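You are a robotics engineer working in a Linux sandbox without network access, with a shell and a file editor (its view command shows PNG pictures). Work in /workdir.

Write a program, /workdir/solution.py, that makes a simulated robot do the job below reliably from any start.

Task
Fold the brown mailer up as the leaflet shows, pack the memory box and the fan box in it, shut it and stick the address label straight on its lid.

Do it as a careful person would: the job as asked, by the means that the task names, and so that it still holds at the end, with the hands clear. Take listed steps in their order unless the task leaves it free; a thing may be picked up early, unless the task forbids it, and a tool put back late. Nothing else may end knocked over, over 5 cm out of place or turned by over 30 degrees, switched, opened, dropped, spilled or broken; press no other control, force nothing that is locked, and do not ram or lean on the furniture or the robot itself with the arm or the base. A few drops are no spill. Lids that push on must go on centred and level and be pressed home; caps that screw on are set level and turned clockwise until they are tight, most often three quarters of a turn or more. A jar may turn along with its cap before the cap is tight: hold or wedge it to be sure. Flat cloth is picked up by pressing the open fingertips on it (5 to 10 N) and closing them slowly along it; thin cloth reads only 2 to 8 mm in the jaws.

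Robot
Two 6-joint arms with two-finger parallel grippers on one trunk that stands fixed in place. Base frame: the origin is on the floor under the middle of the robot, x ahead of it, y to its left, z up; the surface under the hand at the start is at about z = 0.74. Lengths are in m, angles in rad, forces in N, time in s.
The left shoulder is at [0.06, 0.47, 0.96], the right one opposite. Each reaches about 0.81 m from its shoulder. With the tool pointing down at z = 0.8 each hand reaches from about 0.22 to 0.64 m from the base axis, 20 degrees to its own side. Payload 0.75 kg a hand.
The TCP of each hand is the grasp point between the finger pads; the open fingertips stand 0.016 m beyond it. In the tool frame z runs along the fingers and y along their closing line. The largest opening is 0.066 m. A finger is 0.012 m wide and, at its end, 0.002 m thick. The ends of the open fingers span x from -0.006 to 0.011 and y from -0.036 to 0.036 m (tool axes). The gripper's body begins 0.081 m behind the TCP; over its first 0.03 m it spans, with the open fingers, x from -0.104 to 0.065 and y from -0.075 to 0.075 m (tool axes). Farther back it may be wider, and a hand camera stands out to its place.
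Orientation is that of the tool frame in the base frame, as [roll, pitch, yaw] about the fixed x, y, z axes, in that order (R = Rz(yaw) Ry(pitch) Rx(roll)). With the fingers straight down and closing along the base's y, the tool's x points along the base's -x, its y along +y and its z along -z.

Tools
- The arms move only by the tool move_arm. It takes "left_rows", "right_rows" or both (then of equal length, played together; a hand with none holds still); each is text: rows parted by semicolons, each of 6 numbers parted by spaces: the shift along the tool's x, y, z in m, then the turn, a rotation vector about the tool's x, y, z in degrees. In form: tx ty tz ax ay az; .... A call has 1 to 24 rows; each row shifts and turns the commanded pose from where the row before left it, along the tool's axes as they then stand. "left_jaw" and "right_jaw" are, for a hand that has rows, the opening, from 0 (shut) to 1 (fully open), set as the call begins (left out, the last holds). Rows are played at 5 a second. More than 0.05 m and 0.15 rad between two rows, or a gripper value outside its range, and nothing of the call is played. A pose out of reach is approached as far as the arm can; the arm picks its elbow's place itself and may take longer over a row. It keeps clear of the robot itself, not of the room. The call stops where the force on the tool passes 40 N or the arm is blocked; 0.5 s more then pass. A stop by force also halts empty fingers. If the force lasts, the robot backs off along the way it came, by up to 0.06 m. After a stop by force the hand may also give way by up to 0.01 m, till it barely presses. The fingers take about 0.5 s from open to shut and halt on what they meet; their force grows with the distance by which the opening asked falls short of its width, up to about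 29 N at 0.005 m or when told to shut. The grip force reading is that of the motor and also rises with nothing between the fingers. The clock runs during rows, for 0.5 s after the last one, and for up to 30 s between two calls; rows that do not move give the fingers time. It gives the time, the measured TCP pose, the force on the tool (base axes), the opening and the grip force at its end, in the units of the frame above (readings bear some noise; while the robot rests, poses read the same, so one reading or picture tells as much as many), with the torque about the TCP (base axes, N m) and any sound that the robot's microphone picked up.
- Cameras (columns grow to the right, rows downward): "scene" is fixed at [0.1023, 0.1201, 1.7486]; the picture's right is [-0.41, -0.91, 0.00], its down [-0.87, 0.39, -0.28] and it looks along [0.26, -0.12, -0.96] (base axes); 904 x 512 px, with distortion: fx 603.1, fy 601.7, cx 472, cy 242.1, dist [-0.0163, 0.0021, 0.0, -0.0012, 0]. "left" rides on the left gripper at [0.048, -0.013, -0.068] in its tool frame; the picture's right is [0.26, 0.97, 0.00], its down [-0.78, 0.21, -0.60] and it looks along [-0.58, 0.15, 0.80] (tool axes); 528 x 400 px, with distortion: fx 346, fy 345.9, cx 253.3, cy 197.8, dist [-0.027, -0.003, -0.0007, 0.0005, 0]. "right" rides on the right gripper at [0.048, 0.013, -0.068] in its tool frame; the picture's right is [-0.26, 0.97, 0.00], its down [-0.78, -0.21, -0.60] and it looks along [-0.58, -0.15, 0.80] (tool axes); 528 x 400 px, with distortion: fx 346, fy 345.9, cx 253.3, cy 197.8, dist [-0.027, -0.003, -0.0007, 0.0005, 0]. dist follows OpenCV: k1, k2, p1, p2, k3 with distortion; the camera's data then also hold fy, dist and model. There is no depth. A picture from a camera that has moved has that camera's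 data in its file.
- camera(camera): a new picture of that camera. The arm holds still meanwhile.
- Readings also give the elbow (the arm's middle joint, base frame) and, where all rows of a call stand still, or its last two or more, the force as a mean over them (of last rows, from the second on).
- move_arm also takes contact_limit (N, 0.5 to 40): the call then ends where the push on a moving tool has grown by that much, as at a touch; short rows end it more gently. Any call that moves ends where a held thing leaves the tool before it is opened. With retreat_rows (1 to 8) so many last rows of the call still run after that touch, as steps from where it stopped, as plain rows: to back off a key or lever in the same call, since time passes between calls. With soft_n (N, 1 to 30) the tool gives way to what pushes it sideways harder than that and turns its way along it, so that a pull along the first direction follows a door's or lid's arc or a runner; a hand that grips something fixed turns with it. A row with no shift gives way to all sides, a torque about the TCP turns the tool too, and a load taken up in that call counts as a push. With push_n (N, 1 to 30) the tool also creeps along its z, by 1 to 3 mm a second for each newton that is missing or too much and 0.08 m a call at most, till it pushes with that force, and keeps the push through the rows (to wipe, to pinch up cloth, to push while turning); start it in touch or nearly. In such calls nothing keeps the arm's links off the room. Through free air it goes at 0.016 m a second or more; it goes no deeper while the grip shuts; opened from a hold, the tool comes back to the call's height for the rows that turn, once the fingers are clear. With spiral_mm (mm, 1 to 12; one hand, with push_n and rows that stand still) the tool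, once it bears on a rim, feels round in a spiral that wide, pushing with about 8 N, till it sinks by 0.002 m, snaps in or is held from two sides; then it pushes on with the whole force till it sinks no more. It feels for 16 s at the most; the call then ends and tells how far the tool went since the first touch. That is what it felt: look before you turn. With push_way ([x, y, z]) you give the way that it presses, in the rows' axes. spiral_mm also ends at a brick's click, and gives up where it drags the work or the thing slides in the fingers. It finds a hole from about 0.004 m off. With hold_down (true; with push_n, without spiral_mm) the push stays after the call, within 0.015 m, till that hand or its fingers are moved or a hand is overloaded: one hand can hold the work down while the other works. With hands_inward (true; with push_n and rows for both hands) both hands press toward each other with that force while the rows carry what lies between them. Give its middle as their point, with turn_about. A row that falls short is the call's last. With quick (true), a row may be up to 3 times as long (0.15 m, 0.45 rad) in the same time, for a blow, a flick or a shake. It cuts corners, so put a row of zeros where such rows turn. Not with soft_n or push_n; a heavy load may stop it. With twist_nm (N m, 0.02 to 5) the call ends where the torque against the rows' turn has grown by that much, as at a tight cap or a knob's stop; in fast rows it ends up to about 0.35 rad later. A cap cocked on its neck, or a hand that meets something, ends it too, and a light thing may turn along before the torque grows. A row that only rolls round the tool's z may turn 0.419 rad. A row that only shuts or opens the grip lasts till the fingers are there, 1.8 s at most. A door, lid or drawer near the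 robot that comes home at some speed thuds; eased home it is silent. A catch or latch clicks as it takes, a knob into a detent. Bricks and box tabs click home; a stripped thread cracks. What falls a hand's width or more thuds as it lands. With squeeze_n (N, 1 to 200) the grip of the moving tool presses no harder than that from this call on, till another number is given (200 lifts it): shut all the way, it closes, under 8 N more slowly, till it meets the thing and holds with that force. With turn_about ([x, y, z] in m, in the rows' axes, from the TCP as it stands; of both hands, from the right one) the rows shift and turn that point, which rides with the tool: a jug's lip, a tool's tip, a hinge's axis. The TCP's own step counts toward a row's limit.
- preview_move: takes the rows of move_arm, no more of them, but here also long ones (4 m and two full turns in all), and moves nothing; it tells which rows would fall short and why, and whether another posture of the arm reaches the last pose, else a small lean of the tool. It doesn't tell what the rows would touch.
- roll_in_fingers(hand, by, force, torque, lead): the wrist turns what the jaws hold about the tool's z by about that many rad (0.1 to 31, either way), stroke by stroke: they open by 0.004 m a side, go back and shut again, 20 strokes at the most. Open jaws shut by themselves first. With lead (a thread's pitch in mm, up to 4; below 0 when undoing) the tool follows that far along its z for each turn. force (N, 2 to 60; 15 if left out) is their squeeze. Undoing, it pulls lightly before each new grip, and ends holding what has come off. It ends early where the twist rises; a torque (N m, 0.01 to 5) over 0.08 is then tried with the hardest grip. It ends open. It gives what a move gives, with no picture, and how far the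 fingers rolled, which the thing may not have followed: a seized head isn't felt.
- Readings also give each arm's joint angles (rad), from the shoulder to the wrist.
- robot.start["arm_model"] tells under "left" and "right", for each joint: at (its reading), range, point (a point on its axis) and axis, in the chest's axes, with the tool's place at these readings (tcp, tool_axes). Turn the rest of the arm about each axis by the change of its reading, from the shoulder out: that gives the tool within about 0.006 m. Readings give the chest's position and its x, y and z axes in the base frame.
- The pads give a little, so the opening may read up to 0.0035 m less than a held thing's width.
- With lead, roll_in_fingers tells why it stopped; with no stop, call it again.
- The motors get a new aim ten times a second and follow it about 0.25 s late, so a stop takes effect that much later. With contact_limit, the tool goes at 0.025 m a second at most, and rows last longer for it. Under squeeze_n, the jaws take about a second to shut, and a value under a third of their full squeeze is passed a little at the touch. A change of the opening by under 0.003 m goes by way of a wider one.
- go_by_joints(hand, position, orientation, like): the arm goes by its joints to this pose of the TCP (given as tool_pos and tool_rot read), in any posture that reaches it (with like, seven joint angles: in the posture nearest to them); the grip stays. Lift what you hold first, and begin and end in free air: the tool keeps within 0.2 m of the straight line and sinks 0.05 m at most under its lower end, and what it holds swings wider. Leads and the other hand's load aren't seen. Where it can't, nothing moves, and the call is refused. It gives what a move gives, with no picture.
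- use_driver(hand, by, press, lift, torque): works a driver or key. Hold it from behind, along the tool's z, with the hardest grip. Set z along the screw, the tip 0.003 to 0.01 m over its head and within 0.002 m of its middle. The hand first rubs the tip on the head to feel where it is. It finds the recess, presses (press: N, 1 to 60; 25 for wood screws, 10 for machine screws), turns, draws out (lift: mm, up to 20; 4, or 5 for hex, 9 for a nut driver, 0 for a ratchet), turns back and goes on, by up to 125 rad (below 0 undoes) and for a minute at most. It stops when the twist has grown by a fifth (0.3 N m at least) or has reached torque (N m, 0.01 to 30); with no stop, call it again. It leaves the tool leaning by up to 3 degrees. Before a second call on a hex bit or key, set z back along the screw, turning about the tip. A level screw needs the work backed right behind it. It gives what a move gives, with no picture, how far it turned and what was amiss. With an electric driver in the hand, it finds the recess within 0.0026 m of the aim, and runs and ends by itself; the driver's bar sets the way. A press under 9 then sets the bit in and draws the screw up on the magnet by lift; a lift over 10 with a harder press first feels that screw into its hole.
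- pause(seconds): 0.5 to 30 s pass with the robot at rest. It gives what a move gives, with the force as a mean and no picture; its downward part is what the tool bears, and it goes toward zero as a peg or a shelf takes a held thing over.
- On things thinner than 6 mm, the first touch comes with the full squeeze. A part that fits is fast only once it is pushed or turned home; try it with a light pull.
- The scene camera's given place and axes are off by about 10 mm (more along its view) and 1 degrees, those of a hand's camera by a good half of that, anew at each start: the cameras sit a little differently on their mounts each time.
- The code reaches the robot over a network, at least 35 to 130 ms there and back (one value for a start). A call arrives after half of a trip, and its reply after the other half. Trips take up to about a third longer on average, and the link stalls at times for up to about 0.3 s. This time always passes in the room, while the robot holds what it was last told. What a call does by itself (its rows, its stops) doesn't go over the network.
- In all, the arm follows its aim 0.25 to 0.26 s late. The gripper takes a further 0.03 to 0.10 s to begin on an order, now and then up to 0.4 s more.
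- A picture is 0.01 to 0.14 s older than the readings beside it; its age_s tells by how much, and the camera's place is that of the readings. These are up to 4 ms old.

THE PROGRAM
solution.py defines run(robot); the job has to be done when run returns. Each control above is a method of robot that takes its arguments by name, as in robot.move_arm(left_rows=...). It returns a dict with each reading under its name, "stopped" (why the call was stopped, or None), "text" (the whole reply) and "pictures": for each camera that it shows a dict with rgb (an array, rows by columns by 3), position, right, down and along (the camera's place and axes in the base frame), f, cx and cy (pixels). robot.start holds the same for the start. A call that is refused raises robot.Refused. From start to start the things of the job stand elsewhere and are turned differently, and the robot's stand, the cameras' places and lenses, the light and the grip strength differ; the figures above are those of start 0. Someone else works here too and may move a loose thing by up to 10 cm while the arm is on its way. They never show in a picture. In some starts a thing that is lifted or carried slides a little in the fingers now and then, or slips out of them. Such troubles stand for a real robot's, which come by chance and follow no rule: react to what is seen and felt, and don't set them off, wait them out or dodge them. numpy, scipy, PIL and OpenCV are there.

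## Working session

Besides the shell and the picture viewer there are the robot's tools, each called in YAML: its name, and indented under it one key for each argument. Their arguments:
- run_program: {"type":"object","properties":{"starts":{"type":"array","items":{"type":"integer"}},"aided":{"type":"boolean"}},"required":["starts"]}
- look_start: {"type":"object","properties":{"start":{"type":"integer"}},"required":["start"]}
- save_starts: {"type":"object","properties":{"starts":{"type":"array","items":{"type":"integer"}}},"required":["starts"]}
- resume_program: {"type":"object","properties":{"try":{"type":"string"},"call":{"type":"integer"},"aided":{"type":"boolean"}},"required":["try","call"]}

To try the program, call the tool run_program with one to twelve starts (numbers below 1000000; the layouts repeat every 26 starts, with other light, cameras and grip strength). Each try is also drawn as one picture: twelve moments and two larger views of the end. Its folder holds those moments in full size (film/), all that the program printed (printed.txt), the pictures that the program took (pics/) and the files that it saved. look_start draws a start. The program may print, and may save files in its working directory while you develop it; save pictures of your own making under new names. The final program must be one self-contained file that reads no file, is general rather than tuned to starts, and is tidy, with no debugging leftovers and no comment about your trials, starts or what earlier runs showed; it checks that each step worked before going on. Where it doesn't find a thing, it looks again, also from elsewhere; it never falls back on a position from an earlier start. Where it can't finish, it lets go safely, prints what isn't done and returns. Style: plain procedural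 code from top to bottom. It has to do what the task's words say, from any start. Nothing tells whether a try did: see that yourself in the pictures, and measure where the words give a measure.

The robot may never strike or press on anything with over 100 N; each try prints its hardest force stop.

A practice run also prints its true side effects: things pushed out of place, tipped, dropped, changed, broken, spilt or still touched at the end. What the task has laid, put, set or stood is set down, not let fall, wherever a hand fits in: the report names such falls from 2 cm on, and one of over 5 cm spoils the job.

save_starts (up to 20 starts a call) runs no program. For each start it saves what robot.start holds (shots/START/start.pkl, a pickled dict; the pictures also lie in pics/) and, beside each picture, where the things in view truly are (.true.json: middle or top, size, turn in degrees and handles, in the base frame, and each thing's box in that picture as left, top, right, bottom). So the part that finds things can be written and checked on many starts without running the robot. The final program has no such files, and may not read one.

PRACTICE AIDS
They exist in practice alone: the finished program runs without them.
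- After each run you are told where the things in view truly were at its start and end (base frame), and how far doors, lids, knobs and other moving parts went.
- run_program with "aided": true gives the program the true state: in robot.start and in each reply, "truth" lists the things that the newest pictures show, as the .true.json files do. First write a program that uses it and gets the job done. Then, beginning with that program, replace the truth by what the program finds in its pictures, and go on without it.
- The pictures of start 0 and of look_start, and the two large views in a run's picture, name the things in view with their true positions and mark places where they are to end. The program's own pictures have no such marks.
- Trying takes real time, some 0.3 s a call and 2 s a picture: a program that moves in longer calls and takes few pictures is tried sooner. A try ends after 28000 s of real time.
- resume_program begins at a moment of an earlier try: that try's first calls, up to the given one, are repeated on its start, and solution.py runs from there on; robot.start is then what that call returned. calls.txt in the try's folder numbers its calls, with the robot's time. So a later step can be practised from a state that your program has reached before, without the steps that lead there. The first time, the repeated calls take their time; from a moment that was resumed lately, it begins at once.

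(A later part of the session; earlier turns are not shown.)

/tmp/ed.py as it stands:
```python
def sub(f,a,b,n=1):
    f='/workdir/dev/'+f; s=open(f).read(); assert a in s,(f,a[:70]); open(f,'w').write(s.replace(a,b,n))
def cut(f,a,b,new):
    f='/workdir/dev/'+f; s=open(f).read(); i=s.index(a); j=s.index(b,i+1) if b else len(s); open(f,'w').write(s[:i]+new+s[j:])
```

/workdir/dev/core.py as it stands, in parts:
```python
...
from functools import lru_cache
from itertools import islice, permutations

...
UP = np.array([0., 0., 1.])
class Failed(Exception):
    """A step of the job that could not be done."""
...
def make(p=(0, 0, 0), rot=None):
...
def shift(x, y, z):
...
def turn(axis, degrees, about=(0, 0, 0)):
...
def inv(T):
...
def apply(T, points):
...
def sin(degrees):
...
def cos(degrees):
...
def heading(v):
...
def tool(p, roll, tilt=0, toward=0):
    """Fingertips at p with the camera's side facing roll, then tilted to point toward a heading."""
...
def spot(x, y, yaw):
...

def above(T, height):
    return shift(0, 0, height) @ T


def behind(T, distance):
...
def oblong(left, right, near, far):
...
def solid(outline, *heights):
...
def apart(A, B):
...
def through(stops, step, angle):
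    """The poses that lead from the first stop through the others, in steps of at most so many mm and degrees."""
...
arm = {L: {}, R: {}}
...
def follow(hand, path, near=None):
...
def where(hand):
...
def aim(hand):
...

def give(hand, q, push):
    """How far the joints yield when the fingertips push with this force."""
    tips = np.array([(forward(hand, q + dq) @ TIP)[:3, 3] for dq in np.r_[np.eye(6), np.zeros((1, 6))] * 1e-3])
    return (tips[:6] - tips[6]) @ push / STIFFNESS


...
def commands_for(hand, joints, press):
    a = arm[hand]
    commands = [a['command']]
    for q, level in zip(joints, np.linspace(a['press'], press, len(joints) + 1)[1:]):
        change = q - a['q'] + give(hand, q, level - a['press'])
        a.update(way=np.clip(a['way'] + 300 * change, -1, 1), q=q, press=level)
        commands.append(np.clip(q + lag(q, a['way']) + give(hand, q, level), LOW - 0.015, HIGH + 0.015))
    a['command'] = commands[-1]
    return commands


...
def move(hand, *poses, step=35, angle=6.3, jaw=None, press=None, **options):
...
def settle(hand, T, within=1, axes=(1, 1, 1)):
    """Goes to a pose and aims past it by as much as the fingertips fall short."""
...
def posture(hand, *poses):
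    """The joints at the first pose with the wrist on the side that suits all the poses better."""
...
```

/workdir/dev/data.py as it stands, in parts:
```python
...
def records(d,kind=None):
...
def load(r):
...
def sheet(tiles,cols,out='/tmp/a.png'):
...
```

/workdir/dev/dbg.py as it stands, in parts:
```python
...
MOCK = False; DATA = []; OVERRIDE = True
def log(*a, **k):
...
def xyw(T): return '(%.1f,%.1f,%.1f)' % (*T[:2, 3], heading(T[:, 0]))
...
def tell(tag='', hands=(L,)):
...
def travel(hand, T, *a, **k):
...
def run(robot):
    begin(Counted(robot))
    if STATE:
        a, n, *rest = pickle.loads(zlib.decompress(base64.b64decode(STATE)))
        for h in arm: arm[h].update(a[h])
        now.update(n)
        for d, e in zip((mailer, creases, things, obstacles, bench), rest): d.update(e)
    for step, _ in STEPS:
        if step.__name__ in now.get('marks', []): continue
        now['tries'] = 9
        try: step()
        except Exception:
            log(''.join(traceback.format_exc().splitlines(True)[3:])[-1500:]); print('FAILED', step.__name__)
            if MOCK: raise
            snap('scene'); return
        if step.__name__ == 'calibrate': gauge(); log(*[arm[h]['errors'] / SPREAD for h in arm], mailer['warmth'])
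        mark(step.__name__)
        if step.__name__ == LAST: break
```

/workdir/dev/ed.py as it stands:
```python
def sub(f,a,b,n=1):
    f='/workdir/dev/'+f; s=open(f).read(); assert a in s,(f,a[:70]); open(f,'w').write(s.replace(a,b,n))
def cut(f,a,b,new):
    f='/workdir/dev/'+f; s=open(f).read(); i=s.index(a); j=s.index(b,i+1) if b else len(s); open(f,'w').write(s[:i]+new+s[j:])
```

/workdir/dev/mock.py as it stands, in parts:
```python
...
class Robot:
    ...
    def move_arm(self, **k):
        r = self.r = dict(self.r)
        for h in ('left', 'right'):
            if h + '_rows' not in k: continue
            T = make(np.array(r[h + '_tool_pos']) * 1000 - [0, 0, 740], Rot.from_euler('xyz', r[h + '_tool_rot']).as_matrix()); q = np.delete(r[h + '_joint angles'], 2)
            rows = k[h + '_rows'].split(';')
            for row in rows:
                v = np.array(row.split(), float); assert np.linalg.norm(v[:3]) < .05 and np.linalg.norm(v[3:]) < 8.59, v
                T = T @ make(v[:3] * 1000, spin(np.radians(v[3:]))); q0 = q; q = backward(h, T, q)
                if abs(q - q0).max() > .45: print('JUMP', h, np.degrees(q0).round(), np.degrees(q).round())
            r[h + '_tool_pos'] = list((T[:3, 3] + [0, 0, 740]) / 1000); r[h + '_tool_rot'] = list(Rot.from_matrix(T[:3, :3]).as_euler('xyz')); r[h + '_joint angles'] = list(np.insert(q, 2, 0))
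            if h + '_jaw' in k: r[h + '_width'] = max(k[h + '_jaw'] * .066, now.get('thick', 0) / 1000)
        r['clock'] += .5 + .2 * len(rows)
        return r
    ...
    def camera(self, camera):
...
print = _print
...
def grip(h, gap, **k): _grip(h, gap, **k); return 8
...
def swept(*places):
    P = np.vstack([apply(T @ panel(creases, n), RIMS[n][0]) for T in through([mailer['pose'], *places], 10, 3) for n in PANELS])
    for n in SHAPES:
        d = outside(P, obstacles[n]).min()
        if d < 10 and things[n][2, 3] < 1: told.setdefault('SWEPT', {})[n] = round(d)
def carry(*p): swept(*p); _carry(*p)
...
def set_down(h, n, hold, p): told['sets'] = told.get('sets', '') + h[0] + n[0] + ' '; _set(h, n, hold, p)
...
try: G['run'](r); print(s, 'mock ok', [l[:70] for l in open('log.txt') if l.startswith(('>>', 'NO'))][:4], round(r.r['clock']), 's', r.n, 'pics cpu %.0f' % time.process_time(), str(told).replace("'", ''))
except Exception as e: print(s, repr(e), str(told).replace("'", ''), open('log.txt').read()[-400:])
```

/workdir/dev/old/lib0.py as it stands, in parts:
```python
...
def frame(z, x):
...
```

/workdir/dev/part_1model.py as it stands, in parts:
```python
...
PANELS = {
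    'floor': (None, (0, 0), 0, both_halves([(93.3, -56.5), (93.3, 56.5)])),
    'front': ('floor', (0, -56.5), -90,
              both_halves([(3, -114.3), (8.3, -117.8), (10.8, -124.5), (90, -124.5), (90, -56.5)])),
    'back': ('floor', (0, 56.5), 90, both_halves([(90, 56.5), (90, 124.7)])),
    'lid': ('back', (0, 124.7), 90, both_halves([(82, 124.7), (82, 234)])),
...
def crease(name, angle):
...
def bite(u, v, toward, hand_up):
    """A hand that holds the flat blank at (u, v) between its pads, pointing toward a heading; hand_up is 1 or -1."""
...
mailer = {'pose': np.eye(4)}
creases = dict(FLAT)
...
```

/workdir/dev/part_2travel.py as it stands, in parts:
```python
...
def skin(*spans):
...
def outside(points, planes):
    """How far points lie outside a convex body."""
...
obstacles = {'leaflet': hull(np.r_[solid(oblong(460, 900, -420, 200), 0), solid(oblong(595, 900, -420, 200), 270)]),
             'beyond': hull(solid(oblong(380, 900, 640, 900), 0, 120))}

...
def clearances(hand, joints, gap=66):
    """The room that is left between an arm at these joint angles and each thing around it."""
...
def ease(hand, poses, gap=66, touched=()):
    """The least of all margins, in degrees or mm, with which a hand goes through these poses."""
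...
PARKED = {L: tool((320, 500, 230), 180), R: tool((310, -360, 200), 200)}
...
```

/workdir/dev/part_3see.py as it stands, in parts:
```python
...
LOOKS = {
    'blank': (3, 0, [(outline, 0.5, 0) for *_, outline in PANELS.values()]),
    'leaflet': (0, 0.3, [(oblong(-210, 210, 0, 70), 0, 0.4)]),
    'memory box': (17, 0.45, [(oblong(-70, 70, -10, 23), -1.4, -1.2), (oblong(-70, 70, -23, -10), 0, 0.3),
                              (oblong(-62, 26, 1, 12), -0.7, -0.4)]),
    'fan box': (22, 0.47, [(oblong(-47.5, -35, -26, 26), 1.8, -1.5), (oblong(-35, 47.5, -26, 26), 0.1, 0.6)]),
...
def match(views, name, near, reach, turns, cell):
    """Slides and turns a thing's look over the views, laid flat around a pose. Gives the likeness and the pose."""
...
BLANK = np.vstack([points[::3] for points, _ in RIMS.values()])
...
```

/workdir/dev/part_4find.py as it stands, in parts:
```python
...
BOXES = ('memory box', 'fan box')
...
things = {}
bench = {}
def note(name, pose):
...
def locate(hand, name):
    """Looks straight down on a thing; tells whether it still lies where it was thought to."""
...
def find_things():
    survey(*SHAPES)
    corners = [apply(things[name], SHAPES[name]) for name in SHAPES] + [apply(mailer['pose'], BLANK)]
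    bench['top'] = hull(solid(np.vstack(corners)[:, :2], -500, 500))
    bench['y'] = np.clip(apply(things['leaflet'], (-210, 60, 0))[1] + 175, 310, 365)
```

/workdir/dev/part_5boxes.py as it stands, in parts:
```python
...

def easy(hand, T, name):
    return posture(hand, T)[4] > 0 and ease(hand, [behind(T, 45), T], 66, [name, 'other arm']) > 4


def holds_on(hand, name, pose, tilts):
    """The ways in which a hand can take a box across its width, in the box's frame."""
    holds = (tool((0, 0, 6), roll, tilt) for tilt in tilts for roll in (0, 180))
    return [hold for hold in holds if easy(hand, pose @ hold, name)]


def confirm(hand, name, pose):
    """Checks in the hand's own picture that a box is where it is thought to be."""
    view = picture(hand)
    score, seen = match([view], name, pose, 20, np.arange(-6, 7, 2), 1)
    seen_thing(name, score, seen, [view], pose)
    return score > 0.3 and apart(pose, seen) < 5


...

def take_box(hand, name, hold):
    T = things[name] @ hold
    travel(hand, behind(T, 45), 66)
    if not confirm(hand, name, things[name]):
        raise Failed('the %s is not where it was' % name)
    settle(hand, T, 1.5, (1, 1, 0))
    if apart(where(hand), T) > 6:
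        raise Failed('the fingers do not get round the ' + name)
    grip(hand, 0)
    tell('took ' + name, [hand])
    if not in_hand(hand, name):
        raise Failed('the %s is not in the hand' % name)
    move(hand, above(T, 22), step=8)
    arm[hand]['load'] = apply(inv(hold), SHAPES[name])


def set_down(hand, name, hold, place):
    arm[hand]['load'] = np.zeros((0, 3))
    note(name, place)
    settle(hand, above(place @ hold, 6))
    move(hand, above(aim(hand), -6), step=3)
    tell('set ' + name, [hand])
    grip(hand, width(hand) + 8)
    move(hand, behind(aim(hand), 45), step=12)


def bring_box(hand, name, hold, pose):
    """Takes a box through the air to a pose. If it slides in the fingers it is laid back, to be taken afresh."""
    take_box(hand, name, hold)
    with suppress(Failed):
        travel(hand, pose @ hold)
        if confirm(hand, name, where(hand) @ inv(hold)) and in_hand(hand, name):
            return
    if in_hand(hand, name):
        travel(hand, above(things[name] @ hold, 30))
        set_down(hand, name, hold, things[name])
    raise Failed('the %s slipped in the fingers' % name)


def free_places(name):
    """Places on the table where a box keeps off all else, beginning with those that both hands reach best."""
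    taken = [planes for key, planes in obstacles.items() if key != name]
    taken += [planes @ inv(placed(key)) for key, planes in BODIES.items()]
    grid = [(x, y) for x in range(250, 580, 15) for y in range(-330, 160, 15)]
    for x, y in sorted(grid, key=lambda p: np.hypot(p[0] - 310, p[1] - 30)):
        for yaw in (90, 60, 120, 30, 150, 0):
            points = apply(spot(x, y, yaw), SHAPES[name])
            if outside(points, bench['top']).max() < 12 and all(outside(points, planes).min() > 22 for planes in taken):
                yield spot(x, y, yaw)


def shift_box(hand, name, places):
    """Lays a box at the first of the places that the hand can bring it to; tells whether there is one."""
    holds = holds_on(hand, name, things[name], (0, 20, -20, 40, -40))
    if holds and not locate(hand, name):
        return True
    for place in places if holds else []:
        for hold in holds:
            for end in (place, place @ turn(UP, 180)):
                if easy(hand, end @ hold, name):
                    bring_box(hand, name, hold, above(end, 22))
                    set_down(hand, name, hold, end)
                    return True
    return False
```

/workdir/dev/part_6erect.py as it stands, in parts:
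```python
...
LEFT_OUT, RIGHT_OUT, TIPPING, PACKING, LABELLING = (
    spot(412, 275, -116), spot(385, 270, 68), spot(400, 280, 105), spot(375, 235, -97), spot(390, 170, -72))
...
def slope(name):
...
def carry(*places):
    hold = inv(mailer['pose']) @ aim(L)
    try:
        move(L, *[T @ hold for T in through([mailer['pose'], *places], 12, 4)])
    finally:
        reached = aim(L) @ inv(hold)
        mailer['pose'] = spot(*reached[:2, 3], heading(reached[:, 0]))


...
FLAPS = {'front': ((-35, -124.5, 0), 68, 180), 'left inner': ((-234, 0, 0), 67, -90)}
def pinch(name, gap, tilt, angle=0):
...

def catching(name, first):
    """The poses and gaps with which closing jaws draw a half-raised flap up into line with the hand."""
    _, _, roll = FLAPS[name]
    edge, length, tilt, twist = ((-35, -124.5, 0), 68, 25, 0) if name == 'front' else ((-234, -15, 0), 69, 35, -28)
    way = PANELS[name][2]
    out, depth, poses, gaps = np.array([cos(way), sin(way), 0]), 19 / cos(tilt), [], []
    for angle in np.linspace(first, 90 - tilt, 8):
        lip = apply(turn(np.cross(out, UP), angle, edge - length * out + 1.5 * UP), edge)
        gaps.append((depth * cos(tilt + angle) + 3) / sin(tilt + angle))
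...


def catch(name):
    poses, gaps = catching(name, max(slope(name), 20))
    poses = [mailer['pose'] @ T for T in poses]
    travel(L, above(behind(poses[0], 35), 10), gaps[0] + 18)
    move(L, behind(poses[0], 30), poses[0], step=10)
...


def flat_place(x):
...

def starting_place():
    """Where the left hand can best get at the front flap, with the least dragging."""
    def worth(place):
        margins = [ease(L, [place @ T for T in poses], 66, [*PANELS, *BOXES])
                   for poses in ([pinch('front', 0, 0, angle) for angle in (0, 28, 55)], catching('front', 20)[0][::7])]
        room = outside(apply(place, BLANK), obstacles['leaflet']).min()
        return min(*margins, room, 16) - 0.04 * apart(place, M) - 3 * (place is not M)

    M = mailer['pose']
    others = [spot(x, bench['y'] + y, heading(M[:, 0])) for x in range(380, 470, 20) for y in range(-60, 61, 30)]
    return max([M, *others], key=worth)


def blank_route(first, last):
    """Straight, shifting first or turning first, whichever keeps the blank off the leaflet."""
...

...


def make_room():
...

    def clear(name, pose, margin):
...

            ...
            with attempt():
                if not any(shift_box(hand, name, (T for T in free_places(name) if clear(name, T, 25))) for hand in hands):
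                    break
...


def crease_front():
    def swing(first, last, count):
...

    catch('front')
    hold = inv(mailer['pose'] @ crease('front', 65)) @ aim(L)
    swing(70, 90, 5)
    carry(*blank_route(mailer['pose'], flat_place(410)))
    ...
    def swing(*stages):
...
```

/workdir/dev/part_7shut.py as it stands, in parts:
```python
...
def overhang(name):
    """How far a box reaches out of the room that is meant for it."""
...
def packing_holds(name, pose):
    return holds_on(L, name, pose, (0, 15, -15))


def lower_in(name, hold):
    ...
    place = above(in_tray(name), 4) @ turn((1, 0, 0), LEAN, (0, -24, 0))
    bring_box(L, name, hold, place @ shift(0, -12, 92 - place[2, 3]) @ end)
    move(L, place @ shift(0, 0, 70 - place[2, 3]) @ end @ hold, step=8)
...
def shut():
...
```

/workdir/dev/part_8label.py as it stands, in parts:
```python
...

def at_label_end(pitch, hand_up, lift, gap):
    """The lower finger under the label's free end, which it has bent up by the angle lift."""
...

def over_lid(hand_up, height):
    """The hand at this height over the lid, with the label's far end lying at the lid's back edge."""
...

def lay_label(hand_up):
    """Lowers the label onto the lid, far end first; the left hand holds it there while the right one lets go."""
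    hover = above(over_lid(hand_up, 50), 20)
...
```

```bash
cd /workdir/dev; python3 - <<'E'
from ed import *
sub('mock.py',"open('log.txt').read()[-400:])","list(dict.fromkeys(l[:90].strip() for l in open('log.txt') if l.startswith(('>>', 'NO'))))[:3] if isinstance(e, Failed) else open('log.txt').read()[-400:])")
sub('mock.py',"told.setdefault('SWEPT', {})","told.setdefault('SWEPT ' + inspect.stack()[2].function, {})")
sub('mock.py',"        if c:\n","        if c and 'calibrate' not in [f.function for f in inspect.stack()[1:7]] and c.get('other arm', -99) < -20:\n")
sub('dbg.py',"; print('FAILED', step.__name__)\n            if MOCK: raise\n","\n            if MOCK: raise\n            print('FAILED', step.__name__)\n")
open('mock.py','a').write("if 'X' in sys.argv: exec(open('/tmp/x.py').read())\n")
sub('part_4find.py',"""    bench['y'] = np.clip(apply(things['leaflet'], (-210, 60, 0))[1] + 175, 310, 365)
""","""    bench['y'] = np.clip(apply(things['leaflet'], (-210, 60, 0))[1] + 175, 310, 365)
    obstacles['beyond'] = obstacles['beyond'] @ shift(0, min(0, 310 - bench['y']), 0)
""")
sub('part_2travel.py',"oblong(380, 900, 640, 900)","oblong(405, 900, 645, 900)")
sub('part_6erect.py',"def catch(name):","def catch(name, *ahead):")
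sub('part_6erect.py',"gaps[0] + 18)","gaps[0] + 18, ahead)")
sub('part_6erect.py',"""    catch('front')
    hold = inv(mailer['pose'] @ crease('front', 65)) @ aim(L)
""","""    hold = crease('front', -65) @ catching('front', 20)[0][-1]
    catch('front', *front_course(mailer['pose']))
""")
sub('part_6erect.py',"""def starting_place():""","""def front_course(place):
    \"\"\"The main poses of the hand that catches the front wall at a place, carries the blank and folds the wall.\"\"\"
    caught = catching('front', 20)[0][-1]
    return [T @ crease('front', angle - 65) @ caught
            for T, angle in ((place, 65), (place, 90), (flat_place(410), 90), (flat_place(410), 120))]


def starting_place():""")
cut('part_6erect.py',"        margins = [ease(L, [place","        room = outside","""        margins = [ease(L, poses, 66, [*PANELS, *BOXES, 'other arm'])
                   for poses in ([place @ pinch('front', 0, 0, angle) for angle in (0, 28, 55)], front_course(place))]
""")
E
./b -; cd ..; cat > /tmp/x.py <<'E'
import traceback
for n in BOXES:
    if overhang(n)>0:
        F=list(free_places(n)); print(n,xyw(things[n]),'R holds',len(holds_on(R,n,things[n],(0,20,-20,40,-40))),'L',len(holds_on(L,n,things[n],(0,20,-20,40,-40))),'free',len(F),'packable',[xyw(T) for T in F[:400] if packing_holds(n,T)][:3], 'feeder',xyw(things['feeder']))
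        T=things[n]@tool((0,0,6),0)
        for ro in (0,180):
            T=things[n]@tool((0,0,6),ro); print({k:round(v) for k,v in clearances(R,[posture(R,T)]).items() if v<6},np.degrees(posture(R,T)))
        break
E
for s in 3 5 9 16 23 24 2 10; do echo $s; done | OMP_NUM_THREADS=1 OPENBLAS_NUM_THREADS=1 xargs -P2 -I{} python3 dev/mock.py {} F X | cut -c1-420
```

```text
21:58:03
5 Failed('it did not work in several tries') {drag: 53, l:catch<crease_front: {platform: -7}, sets: rm lm } ['>> Trying again: no hand reaches the fan box']
fan box (366.0,-207.0,-177.0) R holds 0 L 0 free 815 packable ['(310.0,30.0,90.0)', '(310.0,30.0,60.0)', '(310.0,30.0,120.0)'] feeder (323.0,-324.0,-87.0)
{'other arm': -5, 'feeder': 2} [ 40.4  31.1 107.    0.   41.9  37.4]
{'table': 6, 'other arm': -3, 'feeder': 2} [  41.    30.4  108.4    0.    41.2 -142. ]
3 Failed('it did not work in several tries') {drag: 35, l:catch<crease_front: {platform: -3}, sets: rm lm } ['>> Trying again: no hand reaches the fan box']
fan box (432.0,-137.0,-2.0) R holds 0 L 0 free 924 packable ['(310.0,30.0,90.0)', '(310.0,30.0,60.0)', '(310.0,30.0,120.0)'] feeder (365.0,-246.0,-85.0)
{'other arm': -28, 'feeder': -6} [  42.1   43.9   81.1    0.    55.  -135.9]
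{'other arm': -28, 'feeder': -6} [41.5 44.8 79.4  0.  55.9 43.5]
16 Failed('it did not work in several tries') {sets: rf } ['>> Trying again: no hand reaches the memory box']
memory box (524.0,-37.0,112.0) R holds 0 L 0 free 108 packable ['(460.0,45.0,120.0)', '(475.0,30.0,120.0)', '(475.0,45.0,120.0)'] feeder (476.0,-197.0,-104.0)
{'table': 6, 'other arm': -25, 'memory box': -6} [ 42.7  78.5  11.2   0.   90.2 110.7]
{'table': 6, 'other arm': -24, 'memory box': -6} [ 43.3  78.5  11.2   0.   90.2 -68.7]
9 Failed('it did not work in several tries') {sets: lf , l:catch<crease_front: {platform: -1}} ['>> Trying again: no hand reaches the memory box']
memory box (517.0,-26.0,-107.0) R holds 0 L 0 free 234 packable ['(385.0,75.0,0.0)', '(400.0,75.0,0.0)', '(415.0,60.0,150.0)'] feeder (401.0,-208.0,-73.0)
{'table': 6, 'other arm': -29, 'memory box': -6} [ 44.3  78.5  11.2   0.   90.2 -28.7]
{'table': 6, 'other arm': -32, 'memory box': -4} [ 44.   78.5  11.2   0.   90.2 151. ]
24 Failed('it did not work in several tries') {sets: rm rm lm } ['>> Trying again: no hand reaches the fan box']
fan box (524.0,-45.0,158.0) R holds 0 L 0 free 868 packable ['(340.0,30.0,90.0)', '(340.0,45.0,90.0)', '(340.0,45.0,120.0)'] feeder (417.0,-179.0,-87.0)
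{'table': 6, 'other arm': -15, 'fan box': -6, 'feeder': 5} [42.2 78.5 11.2  0.  90.3 64.2]
{'table': 6, 'other arm': -19, 'fan box': -6} [  42.8   78.5   11.2    0.    90.3 -115.2]
2 Failed('it did not work in several tries') {SWEPT fold_front: {memory box: 0}, drag: 118, l:catch<crease_front: {platform: 0}, l:swing<crease_front: {q3: -7}, r:back_off<attempt: {wrist: -567, q4: -6}} ['NOT ALLOWED left [339.9 442.3  48.4] [   5.     6.3  139.2 -176.6  -29.8   67.1]', '>> Trying again: the left arm does not reach', 'NOT ALLOWED right [ 310. -360.  488.] [ 23.7  -4.1  57.    0.  127.2   3.7]']
memory box (490.0,183.0,59.0) R holds 0 L 9 free 27 packable ['(415.0,105.0,30.0)'] feeder (409.0,-125.0,-90.0)
{'table': 5, 'fan box': -6} [ 56.6  78.6  11.2   0.   90.2 177.6]
{'table': 5, 'fan box': -6} [56.6 78.6 11.2  0.  90.2 -2.4]
10 Failed('it did not work in several tries') {l:swing<crease_front: {q3: -7}, r:back_off<attempt: {wrist: -567, q4: -6}} ['NOT ALLOWED left [347.5 427.5  47.8] [   8.1    5.7  141.2 -176.5  -23.2   79. ]', '>> Trying again: the left arm does not reach', 'NOT ALLOWED right [ 310. -360.  488.] [ 23.7  -4.1  57.    0.  127.2   3.7]']
memory box (443.0,29.0,96.0) R holds 0 L 4 free 28 packable ['(415.0,30.0,90.0)', '(415.0,15.0,90.0)', '(415.0,0.0,90.0)'] feeder (406.0,-157.0,-91.0)
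{'table': 6, 'memory box': -4} [ 52.3  78.5  11.2   0.   90.3 136.3]
{'table': 6, 'memory box': -6} [ 52.7  78.5  11.2   0.   90.3 -43.3]
23 Failed('it did not work in several tries') {sets: rf , drag: 57, l:catch<crease_front: {platform: -12}, SWEPT crease_front: {leaflet: 10}} ['>> Trying again: no hand reaches the memory box']
memory box (496.0,-46.0,-89.0) R holds 1 L 0 free 228 packable ['(370.0,60.0,0.0)', '(370.0,75.0,0.0)', '(385.0,60.0,0.0)'] feeder (440.0,-218.0,-100.0)
{'table': 6, 'other arm': -34} [ 44.4  78.5  11.2   0.   90.3 -46.6]
{'other arm': -29} [ 44.   77.3  13.6   0.   89.  133. ]
```

```bash
cd /workdir; grep -v -e seen -e MARK /tmp/m10/log.txt | head -12 | cut -c1-200; cat > /tmp/t3.py <<'E'
exec(open('/workdir/dev/geo.py').read())
for h in arm: arm[h]['load']=np.zeros((0,3))
c=catching('front',20)[0][-1]
for y in (310,330,350,365):
    P=[spot(410,y,-90)@crease('front',a-65)@c for a in (65,90,120,151)]
    print(y,np.degrees(follow(L,P,posture(L,*P))).round().tolist())
E
python3 /tmp/t3.py
```

```text
[0. 0. 0. 0. 0. 0. 0. 0. 0. 0. 0. 0. 0. 0. 0. 0. 0.] [0. 0. 0. 0. 0. 0. 0. 0. 0. 0. 0. 0. 0. 0. 0. 0. 0.] 0.5
  #34 slid tips z -0.3 6.6 l(-35,-90,3)e(0,0,0)F(0,-1,0)w66.0
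  #36 pressed tips z 0.0 2.5 l(-35,-90,1)e(0,0,0)F(0,-1,0)w66.0
  #37 pinched tips z 0.3 2.2 l(-35,-90,1)e(0,0,0)F(0,-1,0)w50.0
  #38 raised l(-35,-75,30)e(0,0,0)F(0,-1,0)w50.0
  #45 caught l(-35,-76,44)e(0,0,0)F(0,-1,0)w0.0
NOT ALLOWED left [347.5 427.5  47.8] [   8.1    5.7  141.2 -176.5  -23.2   79. ]
>> Trying again: the left arm does not reach
  #52 caught l(-35,-76,44)e(0,0,0)F(0,-1,0)w0.0
NOT ALLOWED left [347.5 427.5  47.8] [   8.1    5.7  141.2 -176.5  -23.2   79. ]
>> Trying again: the left arm does not reach
  #59 caught l(-35,-76,44)e(0,0,0)F(0,-1,0)w0.0
310 [[35.0, 7.0, 148.0, -72.0, 15.0, 14.0], [24.0, 14.0, 127.0, 0.0, 39.0, -66.0], [17.0, 35.0, 97.0, 9.0, 77.0, -77.0], [14.0, 63.0, 62.0, 13.0, 115.0, -78.0]]
330 [[31.0, 5.0, 150.0, -77.0, 13.0, 16.0], [20.0, 13.0, 128.0, -0.0, 39.0, -70.0], [14.0, 34.0, 98.0, 7.0, 77.0, -79.0], [12.0, 62.0, 64.0, 11.0, 114.0, -80.0]]
350 [[26.0, 4.0, 152.0, -84.0, 11.0, 18.0], [17.0, 12.0, 130.0, -0.0, 38.0, -73.0], [12.0, 34.0, 100.0, 6.0, 76.0, -81.0], [10.0, 62.0, 65.0, 9.0, 113.0, -82.0]]
365 [[22.0, 3.0, 153.0, 90.0, -9.0, -160.0], [14.0, 12.0, 131.0, 0.0, 38.0, -76.0], [10.0, 33.0, 100.0, 5.0, 76.0, -83.0], [8.0, 61.0, 66.0, 8.0, 113.0, -83.0]]
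```

```bash
cd /workdir/dev; python3 - <<'E'
from ed import *
cut('part_6erect.py',"def front_course","def starting_place",'''def front_course(place):
    """The poses of the hand that catches the front wall at a place, sets it upright and carries the blank by it."""
    first, *_, caught = catching('front', 20)[0]
    upright = crease('front', 25) @ caught
    return [place @ above(behind(first, 35), 10),
            *through([place @ first, place @ caught, place @ upright, flat_place(410) @ upright], 60, 7)]


''')
sub('part_6erect.py',"for x in range(380, 470, 20) for y in range(-60, 61, 30)","for x in range(390, 480, 15) for y in range(-75, 76, 25)")
cut('part_5boxes.py',"def easy","def confirm",'''def easy(hand, T, name):
    return posture(hand, T)[4] > 0 and ease(hand, [behind(T, 45), T], 66, [name, 'other arm']) > 4


# Where a box is hard to get at, the jaws may stand a little turned or leaning; they bring it into line as they shut.
SLANTS = [np.eye(4), turn(UP, 20), turn(UP, -20),
          *[shift(0, 0, 3) @ turn((1, 0, 0), lean, (0, 0, 10)) for lean in (7, -7)]]
TILTS = (0, 20, -20, 35, -35, 48, -48)


def grasps(hand, name, pose, tilts, slants):
    """The ways in which a hand can take a box across its width: the box's slant, and the hand in the box's frame."""
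    ways = ((slant, tool((0, 0, 6), roll, tilt)) for slant in slants for tilt in tilts for roll in (0, 180))
    return [(slant, hold) for slant, hold in ways if easy(hand, pose @ slant @ hold, name)]


''')
sub('part_5boxes.py',"def take_box(hand, name, hold):\n    T = things[name] @ hold","def take_box(hand, name, slant, hold):\n    T = things[name] @ slant @ hold")
sub('part_5boxes.py',"def bring_box(hand, name, hold, pose)","def bring_box(hand, name, slant, hold, pose)")
sub('part_5boxes.py',"take_box(hand, name, hold)","take_box(hand, name, slant, hold)")
sub('part_5boxes.py',"""above(things[name] @ hold, 30))
        set_down(hand, name, hold, things[name])""","""above(things[name] @ slant @ hold, 30))
        set_down(hand, name, hold, things[name] @ slant)""")
sub('part_5boxes.py',"    note(name, place)\n","    note(name, above(level(place), place[2, 3]))\n")
sub('core.py',"def above(","def level(T):\n    return spot(*T[:2, 3], heading(T[:, 0]))\n\n\ndef above(")
sub('core.py',"for q, level in zip","for q, push in zip"); sub('core.py',"level - a['press']","push - a['press']"); sub('core.py',"press=level)","press=push)"); sub('core.py',"give(hand, q, level)","give(hand, q, push)")
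sub('part_6erect.py',"""        reached = aim(L) @ inv(hold)
        mailer['pose'] = spot(*reached[:2, 3], heading(reached[:, 0]))""","""        mailer['pose'] = level(aim(L) @ inv(hold))""")
cut('part_5boxes.py',"def shift_box",None,'''def shift_box(hand, name, suits):
    """Lays a box at the first free place that suits and that the hand can bring it to; tells whether there is one."""
    ways = grasps(hand, name, things[name], TILTS, SLANTS)
    ways = [way for i, way in enumerate(ways) if not any(np.allclose(way[1], hold) for _, hold in ways[:i])]
    if ways and not locate(hand, name):
        return True
    for place in filter(suits, islice(free_places(name), 600 if ways else 0)):
        for (slant, hold), end in product(ways, (place, place @ turn(UP, 180))):
            if easy(hand, end @ hold, name):
                bring_box(hand, name, slant, hold, above(end, 22))
                set_down(hand, name, hold, end)
                return True
    return False
''')
sub('core.py',"islice, permutations","islice, permutations, product")
sub('part_6erect.py',"(T for T in free_places(name) if clear(name, T, 25))","lambda place: clear(name, place, 22)")
sub('part_7shut.py',"    return holds_on(L, name, pose, (0, 15, -15))\n",'''    return [hold for _, hold in grasps(L, name, pose, (0, 15, -15), SLANTS[:1])]


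def fetch(name):
    """Brings a box to where the left hand can take it for packing, or at least nearer to that."""
    def nearer(place):
        return apart(place, MIDDLE) < apart(things[name], MIDDLE) - 50

    for suits, hand in product((lambda place: packing_holds(name, place), nearer), (R, L)):
        if shift_box(hand, name, suits):
            return
    raise Failed('no hand reaches the ' + name)
''')
sub('part_7shut.py',"bring_box(L, name, hold,","bring_box(L, name, SLANTS[0], hold,")
cut('part_7shut.py',"                    if not any(shift_box","                    continue","                    fetch(name)\n")
sub('part_5boxes.py',"TILTS = (0, 20, -20, 35, -35, 48, -48)\n","TILTS = (0, 20, -20, 35, -35, 48, -48)\nMIDDLE = spot(310, 30, 0)\n")
sub('part_5boxes.py',"key=lambda p: np.hypot(p[0] - 310, p[1] - 30)","key=lambda p: apart(shift(*p, 0), MIDDLE)")
E
cat > m <<'E'
#!/bin/bash
# m "<layouts>" flags
cd /workdir; L=$1; shift; [ "$L" = all ] && L=$(seq 0 25)
for s in $L; do echo $s; done | OMP_NUM_THREADS=1 OPENBLAS_NUM_THREADS=1 xargs -P2 -I{} python3 dev/mock.py {} "$@" | sed 's/mock ok \[\]//; s/ s [0-9]* pics cpu/\//' | cut -c1-420
E
chmod +x m; ./b -; ./m "2 3 4 5 9 10 16 23 24" F
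cat > /tmp/t4.py <<'E'
exec(open('/workdir/dev/geo.py').read())
import json
for h in arm: arm[h]['load']=np.zeros((0,3))
arm[L]['q']=posture(L,PARKED[L]); creases.update({n:90 for n in PANELS}); mailer['pose']=LABELLING
LEAF=json.load(open('/workdir/dev/leaflets.json'))
for s in range(26):
    T={t['name']:t for f in glob.glob(f'/workdir/shots/{s}/pics/*.true.json') for t in json.load(open(f))['things']}
    t=T['address label']; note('feeder',spot(t['centre'][0]*1000,t['centre'][1]*1000,t['yaw'])); note('leaflet',spot(*LEAF[str(s)]))
    out=[]
    for toward in (120,135,105):
      for pitch in (55,65):
        def A(up,lift,gap): return things['feeder']@shift(5,-33-24*cos(lift),75+24*sin(lift))@turn((-1,0,0),pitch)@shift(0,0,gap/2-1.5)@bite(0,11,toward,up)
        o=[]
        for up in (1,-1):
            top=above(things['feeder'],75); hold=inv(top@turn((-1,0,0),pitch,(0,-33,0)))@A(up,pitch-5,7)
            r=[]
            for end in (36,pitch):
                P=[above(make(-15*things['feeder'][:3,1])@A(up,-5,36),27),A(up,-5,36),A(up,50,36)]+[top@turn((-1,0,0),a,(0,v,0))@hold for a,v in np.linspace((pitch,-33),(end,62),8)]
                r.append(max(-9,round(ease(R,P,36,['feeder']))))
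            o.append('%d/%d'%tuple(r))
        out.append(','.join(o))
    print(s,'(%.0f,%.0f,%.0f)'%(*things['feeder'][:2,3],t['yaw']),*out)
for up in (1,-1): P=[above(over_lid(up,50),45),over_lid(up,50),over_lid(up,5)]; print(up,ease(R,P,14,PANELS),np.degrees(follow(R,P,posture(R,*P))).round().tolist())
E
python3 /tmp/t4.py
```

```text
21:59:54
2 Failed('it did not work in several tries') {sets: rf lm , SWEPT fold_front: {leaflet: 0}, drag: 135, l:catch<crease_front: {q5: -49}, r:back_off<attempt: {wrist: -567, q4: -6}} ['NOT ALLOWED left [377.4 409.5  40.7] [   6.1    8.7  145.6   76.8    8.1 -183.8]', '>> Trying again: the left arm does not reach', 'NOT ALLOWED right [ 310. -360.  488.] [ 23.7  -4.1  57.    0.  127.2   3.7]']
3  780/ 8 {drag: 54, sets: rm lm rf lf }
4  762/ 8 {sets: rf rm lm lf , SWEPT fold_front: {memory box: 0, leaflet: 7}, drag: 173}
5  773/ 7 {SWEPT fold_front: {leaflet: 8}, drag: 122, sets: rm lm rf lf , r:peel_label<stick_label: {own arm: -41, feeder: 1}}
10 Failed('it did not work in several tries') {l:swing<crease_front: {q3: -7}, r:back_off<attempt: {wrist: -567, q4: -6}} ['NOT ALLOWED left [347.5 427.5  47.8] [   8.1    5.7  141.2 -176.5  -23.2   79. ]', '>> Trying again: the left arm does not reach', 'NOT ALLOWED right [ 310. -360.  488.] [ 23.7  -4.1  57.    0.  127.2   3.7]']
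9  752/ 8 {sets: lf rm lm lf , drag: 31}
16 Failed('it did not work in several tries') {sets: rf } ['>> Trying again: no hand reaches the memory box']
23 Failed('it did not work in several tries') {l:catch<crease_front: {platform: -7}, sets: lm lm } ['NOWAY the left hand finds no free way [  55.   39.   63.  -39.   74. -148.] [28. 50. 62. 1', '>> Trying again: the left hand finds no free way', 'NOWAY the left hand finds no free way [ 55.  23.  88.   1.  35. 158.] [ 49.  54.  54.  15.']
24  780/ 9 {sets: rm rm lm rf lf , drag: 21}
0 (357,-228,-115) 7/7,9/9 15/13,15/14 -4/-4,-3/-3 8/-9,11/10 17/16,19/19 21/22,28/28
1 (389,-307,-99) 15/14,16/13 -9/17,15/15 16/17,15/17 16/22,15/22 14/12,14/13 6/-9,7/7
2 (409,-125,-90) 11/2,10/2 -9/6,4/6 17/23,30/22 6/26,26/26 20/20,20/20 18/6,19/19
3 (365,-246,-85) 17/18,18/17 4/20,18/19 17/21,19/21 19/26,19/25 10/8,10/9 -9/4,5/5
4 (425,-197,-103) 15/6,15/7 -9/-9,2/2 27/9,31/19 1/23,26/22 24/24,25/25 19/10,20/20
5 (323,-324,-87) -9/-9,-9/-9 -9/10,-9/10 -9/-9,-9/-9 -9/9,-9/9 -9/-9,-9/-9 -9/-9,-9/4
6 (419,-287,-128) 27/23,27/23 15/13,15/14 24/18,25/18 24/-9,25/8 36/15,37/37 19/22,29/29
7 (415,-206,-98) 15/-9,14/2 -9/6,5/5 22/22,28/24 5/28,28/27 20/20,20/20 15/5,16/16
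8 (337,-274,-84) -5/9,-5/9 -5/19,-5/19 1/10,-2/9 1/20,-2/19 2/5,5/8 -9/2,2/2
9 (401,-208,-73) 27/27,26/26 27/28,26/28 35/37,34/36 35/42,34/41 5/5,4/4 -9/12,3/12
10 (406,-157,-91) 13/-9,12/2 -9/7,6/7 18/25,32/24 10/29,29/28 18/18,19/19 16/4,16/16
11 (411,-163,-78) 11/18,18/17 11/21,17/20 37/39,37/38 37/40,37/39 5/3,6/6 -9/11,8/12
12 (331,-268,-101) -7/-7,-7/-7 5/-9,8/5 -9/-9,-9/-9 -9/-2,-9/0 0/0,1/1 15/10,16/16
13 (437,-230,-91) 17/14,16/13 -9/17,14/16 32/34,31/33 32/38,31/37 10/10,10/10 -9/10,11/11
14 (404,-319,-91) 18/21,18/21 18/26,18/25 22/24,21/23 22/29,21/28 6/2,6/3 2/6,2/6
15 (345,-279,-94) -6/2,-5/5 -9/15,-5/14 -6/1,-6/1 -6/16,-6/16 10/10,10/10 7/-9,8/8
16 (476,-197,-104) 11/4,10/5 -9/4,2/4 20/19,28/19 -9/24,24/23 22/22,23/23 20/2,21/21
17 (380,-269,-83) 18/22,18/22 18/26,18/25 22/24,22/24 22/29,22/28 7/2,7/3 2/6,3/6
18 (316,-264,-89) -9/-9,-9/-9 -9/4,-9/6 -9/-9,-9/-9 -9/0,-9/1 0/0,1/1 7/-9,8/8
19 (394,-218,-86) 19/15,18/14 -9/18,16/17 26/28,26/28 26/33,26/32 10/10,10/10 -9/7,8/8
20 (374,-315,-100) 1/10,2/12 -9/16,2/15 2/10,1/10 2/18,1/18 15/14,16/15 6/-9,7/7
21 (342,-154,-78) 18/12,16/10 -9/14,13/14 16/27,26/26 26/32,26/32 12/12,13/13 9/9,10/10
22 (386,-273,-93) 18/15,18/14 -9/17,16/16 19/20,18/20 19/25,18/25 12/11,13/12 5/5,6/6
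23 (440,-218,-100) 14/-9,13/2 -9/7,6/6 19/26,31/25 8/29,29/28 19/19,19/19 15/0,16/16
24 (417,-179,-87) 15/11,14/10 -9/14,11/13 27/32,33/31 27/35,33/34 12/12,13/13 6/12,13/13
25 (395,-305,-93) 17/20,17/19 11/22,17/21 16/21,19/21 19/26,19/26 9/5,9/7 -9/4,4/4
1 19.115520043586578 [[69.0, 42.0, 86.0, 43.0, -28.0, 65.0], [69.0, 47.0, 85.0, 37.0, -32.0, 72.0], [69.0, 50.0, 86.0, 39.0, -28.0, 75.0]]
-1 18.93452764888344 [[69.0, 42.0, 85.0, 45.0, -28.0, -117.0], [69.0, 47.0, 85.0, 39.0, -32.0, -110.0], [70.0, 50.0, 85.0, 41.0, -28.0, -107.0]]
```

```bash
cd /workdir/dev; python3 - <<'E'
from ed import *
cut('part_6erect.py',"def catching","    way = PANELS[name][2]",'''def catching(name, first, twist):
    """The poses and gaps with which closing jaws draw a half-raised flap up into line with the hand."""
    _, _, roll = FLAPS[name]
    edge, length, tilt = ((-35, -124.5, 0), 68, 25) if name == 'front' else ((-234, -15, 0), 69, 35)
''')
sub('part_6erect.py',"def catch(name, *ahead):\n    poses, gaps = catching(name, max(slope(name), 20))","def catch(name, twist=-28, ahead=()):\n    poses, gaps = catching(name, max(slope(name), 20), twist)")
cut('part_6erect.py',"def front_course","def blank_route",'''def front_course(place, twist):
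    """The poses of the hand that catches the front wall at a place, sets it upright and carries the blank by it."""
    first, *_, caught = catching('front', 20, twist)[0]
    upright = crease('front', 25) @ caught
    stops = [place @ T for T in (above(behind(first, 35), 10), first, caught, upright)]
    return stops[:1] + through([*stops, flat_place(410) @ upright], 60, 7)


def front_twist(place):
    """The margin with which the front wall can be caught, and the twist that keeps the wrist off straight meanwhile."""
    return max((min(ease(L, front_course(place, twist), 45, [*PANELS, *BOXES, 'other arm']), 12) - 0.25 * abs(twist), twist)
               for twist in (0, 8, -8, 15, -15))


def starting_place():
    """Where the left hand can best get at the front flap, with the least dragging."""
    def worth(place):
        poses = [place @ pinch('front', 0, 0, angle) for angle in (0, 28, 55)]
        room = outside(apply(place, BLANK), obstacles['leaflet']).min() - 12 * (place is not M)
        margin = min(ease(L, poses, 66, [*PANELS, *BOXES, 'other arm']), room)
        return min(margin, front_twist(place)[0] if margin > 0 else -50) - 0.04 * apart(place, M) - 2 * (place is not M)

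    M = mailer['pose']
    others = [spot(x, bench['y'] + y, heading(M[:, 0])) for x in range(390, 480, 20) for y in range(-60, 61, 30)]
    return max([M, *others], key=worth)


''')
cut('part_6erect.py',"    hold = crease('front', -65)","    swing(70","""    _, twist = front_twist(mailer['pose'])
    catch('front', twist, front_course(mailer['pose'], twist))
    hold = inv(mailer['pose'] @ crease('front', 65)) @ aim(L)
""")
cut('part_8label.py',"def at_label_end","def dab",'''def at_label_end(fingers, pitch, lift, gap):
    """The lower finger under the label's free end, which it has bent up by the angle lift."""
    end = things['feeder'] @ shift(5, -33 - 24 * cos(lift), 75 + 24 * sin(lift))
    return end @ turn((-1, 0, 0), pitch) @ shift(0, 11, gap / 2) @ fingers


def peeling(fingers, pitch, last):
    """The poses with which the hand gets under the label's end, bends it up, and draws the label off."""
    under = at_label_end(fingers, pitch, -5, 36)
    ahead = make(-15 * things['feeder'][:3, 1]) @ under
    return ([above(ahead, 27), ahead, under],
            [at_label_end(fingers, pitch, lift, 36) for lift in np.linspace(5, pitch - 5, 7)],
            [things['feeder'] @ shift(5, v, 75) @ turn((-1, 0, 0), angle) @ shift(0, -13, 1.5) @ fingers
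             for angle, v in np.linspace((pitch, -33), (last, 62), 16)])


def over_lid(fingers, height):
    """The hand at this height over the lid, with the label's far end lying at the lid's back edge."""
    return (mailer['pose'] @ shift(23, 57 - np.sqrt(100 ** 2 - height ** 2), 70 + height)
            @ turn((-1, 0, 0), max(18, 26 - height / 5)) @ fingers)


def peel_label():
    """Peels the label off by its free end; tells how the fingers stand to it."""
    def margin(way):
        courses = sum(peeling(*way), []), [over_lid(way[0], height) for height in (50, 5)]
        return min(*[ease(R, poses, 36, ['feeder', 'other arm', *PANELS]) for poses in courses], 10)

    stances = [shift(0, 0, -1.5) @ bite(0, 0, toward, hand_up) for toward in (120, 106, 133) for hand_up in (1, -1)]
    fingers, pitch, last = max(((stance, *angles) for angles in ((55, 36), (55, 50), (65, 36), (65, 60))
                                for stance in stances), key=margin)
    (over, ahead, under), lifting, drawing = peeling(fingers, pitch, last)
    log('peel', heading(fingers[:, 2]), pitch, last, margin((fingers, pitch, last)))
    travel(R, over, 36, [under, *drawing])
    move(R, ahead, step=6)
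    settle(R, under, 1.5)
    move(R, *lifting)
    for gap in (26, 16, 7):
        move(R, at_label_end(fingers, pitch, pitch - 5, gap), step=3, jaw=gap)
    grip(R, 0)
    tell('label gripped', [R])
    move(R, *drawing, above(drawing[-1], 25), step=4)
    arm[R]['load'] = apply(inv(fingers), skin((-43, 33), (0, 100), (-25, 0)))
    return fingers


''')
sub('part_8label.py',"hand_up):\n    \"\"\"Lowers","fingers):\n    \"\"\"Lowers")
sub('part_8label.py',"over_lid(hand_up,","over_lid(fingers,",9)
E
cat > /tmp/x.py <<'E'
for n in BOXES:
    if overhang(n)>0:
      for h in (L,R):
        o=sorted(((ease(h,[behind(T,45),T],66,[n,'other arm']),i,t,ro,T) for i,sl in enumerate(SLANTS) for t in TILTS for ro in (0,180) for T in [things[n]@sl@tool((0,0,6),ro,t)]),key=lambda a:-a[0])[:3]
        for e,i,t,ro,T in o: print(h,round(e),i,t,ro,{k:round(v) for k,v in clearances(h,[posture(h,T)]).items() if v<6},np.degrees(posture(h,T)).round())
      break
E
./b -; ./m "2 4 5 10 12 18" F; ./m 16 F X; ./m 23 F >/dev/null; grep NOWAY /tmp/m23/log.txt | head -2
```

```text
22:01:06
4  765/ 10 {sets: rf rm lm lf , SWEPT fold_front: {memory box: 1, leaflet: 9}, drag: 179}
2 Failed('it did not work in several tries') {sets: rf lm , l:swing<crease_front: {q4: -6}, l:catch<crease_front: {platform: 1}} ['NOT ALLOWED left [392.5 390.   27.9] [   3.1   55.3   75.6 -161.9 -103.9   96.3]', '>> Trying again: the left arm does not reach', '>> Trying again: no hand reaches the memory box']
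5  780/ 11 {drag: 120, sets: rm lm rf lf , r:peel_label<stick_label: {feeder: 2}}
10 mock ok ['NOT ALLOWED left [392.5 345.   27.9] [   8.1   56.    74.  -157.7 -103', '>> Trying again: the left arm does not reach\n'] 753/ 10 {SWEPT crease_front: {memory box: 0, fan box: 2}, l:swing<crease_front: {q4: -6}, l:catch<crease_front: {platform: 1}, SWEPT start_back: {memory box: 0, fan box: 0}, SWEPT carry_by_front: {memory box: 0, fan box: 0}, SWEPT turn_right_side_out: {fan box: -4}, sets: lm lf }
12  783/ 11 {drag: 144, sets: rm lm rf lf , r:peel_label<stick_label: {feeder: 2}, r:lay_label<stick_label: {feeder: -7}}
18  768/ 10 {sets: rm lm rf lf , drag: 31, SWEPT crease_front: {leaflet: 6}, r:peel_label<stick_label: {feeder: 2}, r:lay_label<stick_label: {feeder: -7}}
16 Failed('it did not work in several tries') {sets: rf } ['>> Trying again: no hand reaches the memory box']
left 4 1 -35 0 {'table': 3, 'memory box': 0} [47. 62. 53.  1. 31. -1.]
left 4 4 -35 0 {'table': 2} [ 45.  62.  52.  14.  32. -35.]
left 2 1 -48 0 {'table': 2, 'memory box': -1} [47. 58. 68.  4.  6. -5.]
right -9 2 35 180 {'table': 3, 'other arm': -8, 'memory box': 0, 'feeder': -9} [ 34.  61.  54.  39.  52. -79.]
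right -29 2 48 180 {'table': 2, 'other arm': 4, 'memory box': -1, 'feeder': -25} [  30.   61.   62.   60.   49. -100.]
right -36 2 48 0 {'table': -7, 'memory box': -1, 'feeder': -36} [30. 61. 62. 61. 49. 79.]
NOWAY the left hand finds no free way [  55.   39.   63.  -39.   74. -148.] [28. 50. 62. 16. 69. 82.] [{}, {'lid': 19, 'tuck': 20}]
NOWAY the left hand finds no free way [ 55.  23.  88.   1.  35. 158.] [ 49.  54.  54.  15.  68. 105.] [{}, {'lid': 20, 'tuck': 21, 'right wing': 23}]
```

```bash
cd /workdir/dev; cat > /tmp/t1.py <<'E'
exec(open('/workdir/dev/data.py').read())
tiles=[]
for s in (7,10,16,21,6,8):
    d=f'/workdir/runs/053_start{s}'; rs=list(records(d)); r=rs[-1]
    V=load(dict(r,views=[v for x in rs if x['kind']=='sight' for v in x['views']]))
    for col in ((-.3,.4),(0,.5)):
        LOOKS['table']=(0,0,[(oblong(-255,255,-480,480),*col)])
        t=time.time(); sc,T=match(V,'table',spot(500,160,0),130,np.arange(-6,6.1,1),5); print(s,len(V),'%.2f'%sc,xyw(T),'%.1f'%(time.time()-t))
    n=130;cell=5; acc=[]
    for view in V:
        warp = view['lens'] @ (inv(camera(view)) @ spot(500,160,-90) @ shift(-n * cell, -70 * cell, 0))[:3, [0, 1, 3]]
        a,b=(cv2.warpPerspective(view[k], warp * (cell, cell, 1), (2*n,140),flags=cv2.WARP_INVERSE_MAP + cv2.INTER_LINEAR) for k in ('rgb','seen')); acc.append(np.where(b[...,None]>.9,a,np.nan))
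    im=cv2.resize(np.uint8(np.nan_to_num(np.nanmedian(acc,0))),None,fx=2,fy=2)
    P=apply(inv(spot(500,160,-90))@T,solid(oblong(-255,255,-480,480),0))[:,:2]/cell+(n,70); cv2.polylines(im,[np.int32(2*P)],True,(255,0,0),1); tiles.append(im[::-1])
sheet(tiles,3)
E
python3 /tmp/t1.py 2>/dev/null
```

```text
7 21 0.82 (540.0,165.0,0.0) 0.2
7 21 0.77 (540.0,165.0,0.0) 0.2
10 21 0.65 (485.0,165.0,-1.0) 0.2
10 21 0.60 (485.0,165.0,-1.0) 0.1
16 21 0.80 (535.0,165.0,0.0) 0.1
16 21 0.77 (535.0,165.0,0.0) 0.2
21 21 0.70 (480.0,220.0,0.0) 0.1
21 21 0.64 (480.0,220.0,0.0) 0.1
6 6 0.81 (535.0,70.0,0.0) 0.1
6 6 0.74 (535.0,70.0,0.0) 0.1
8 6 0.74 (490.0,135.0,1.0) 0.1
8 6 0.67 (490.0,130.0,1.0) 0.1
```

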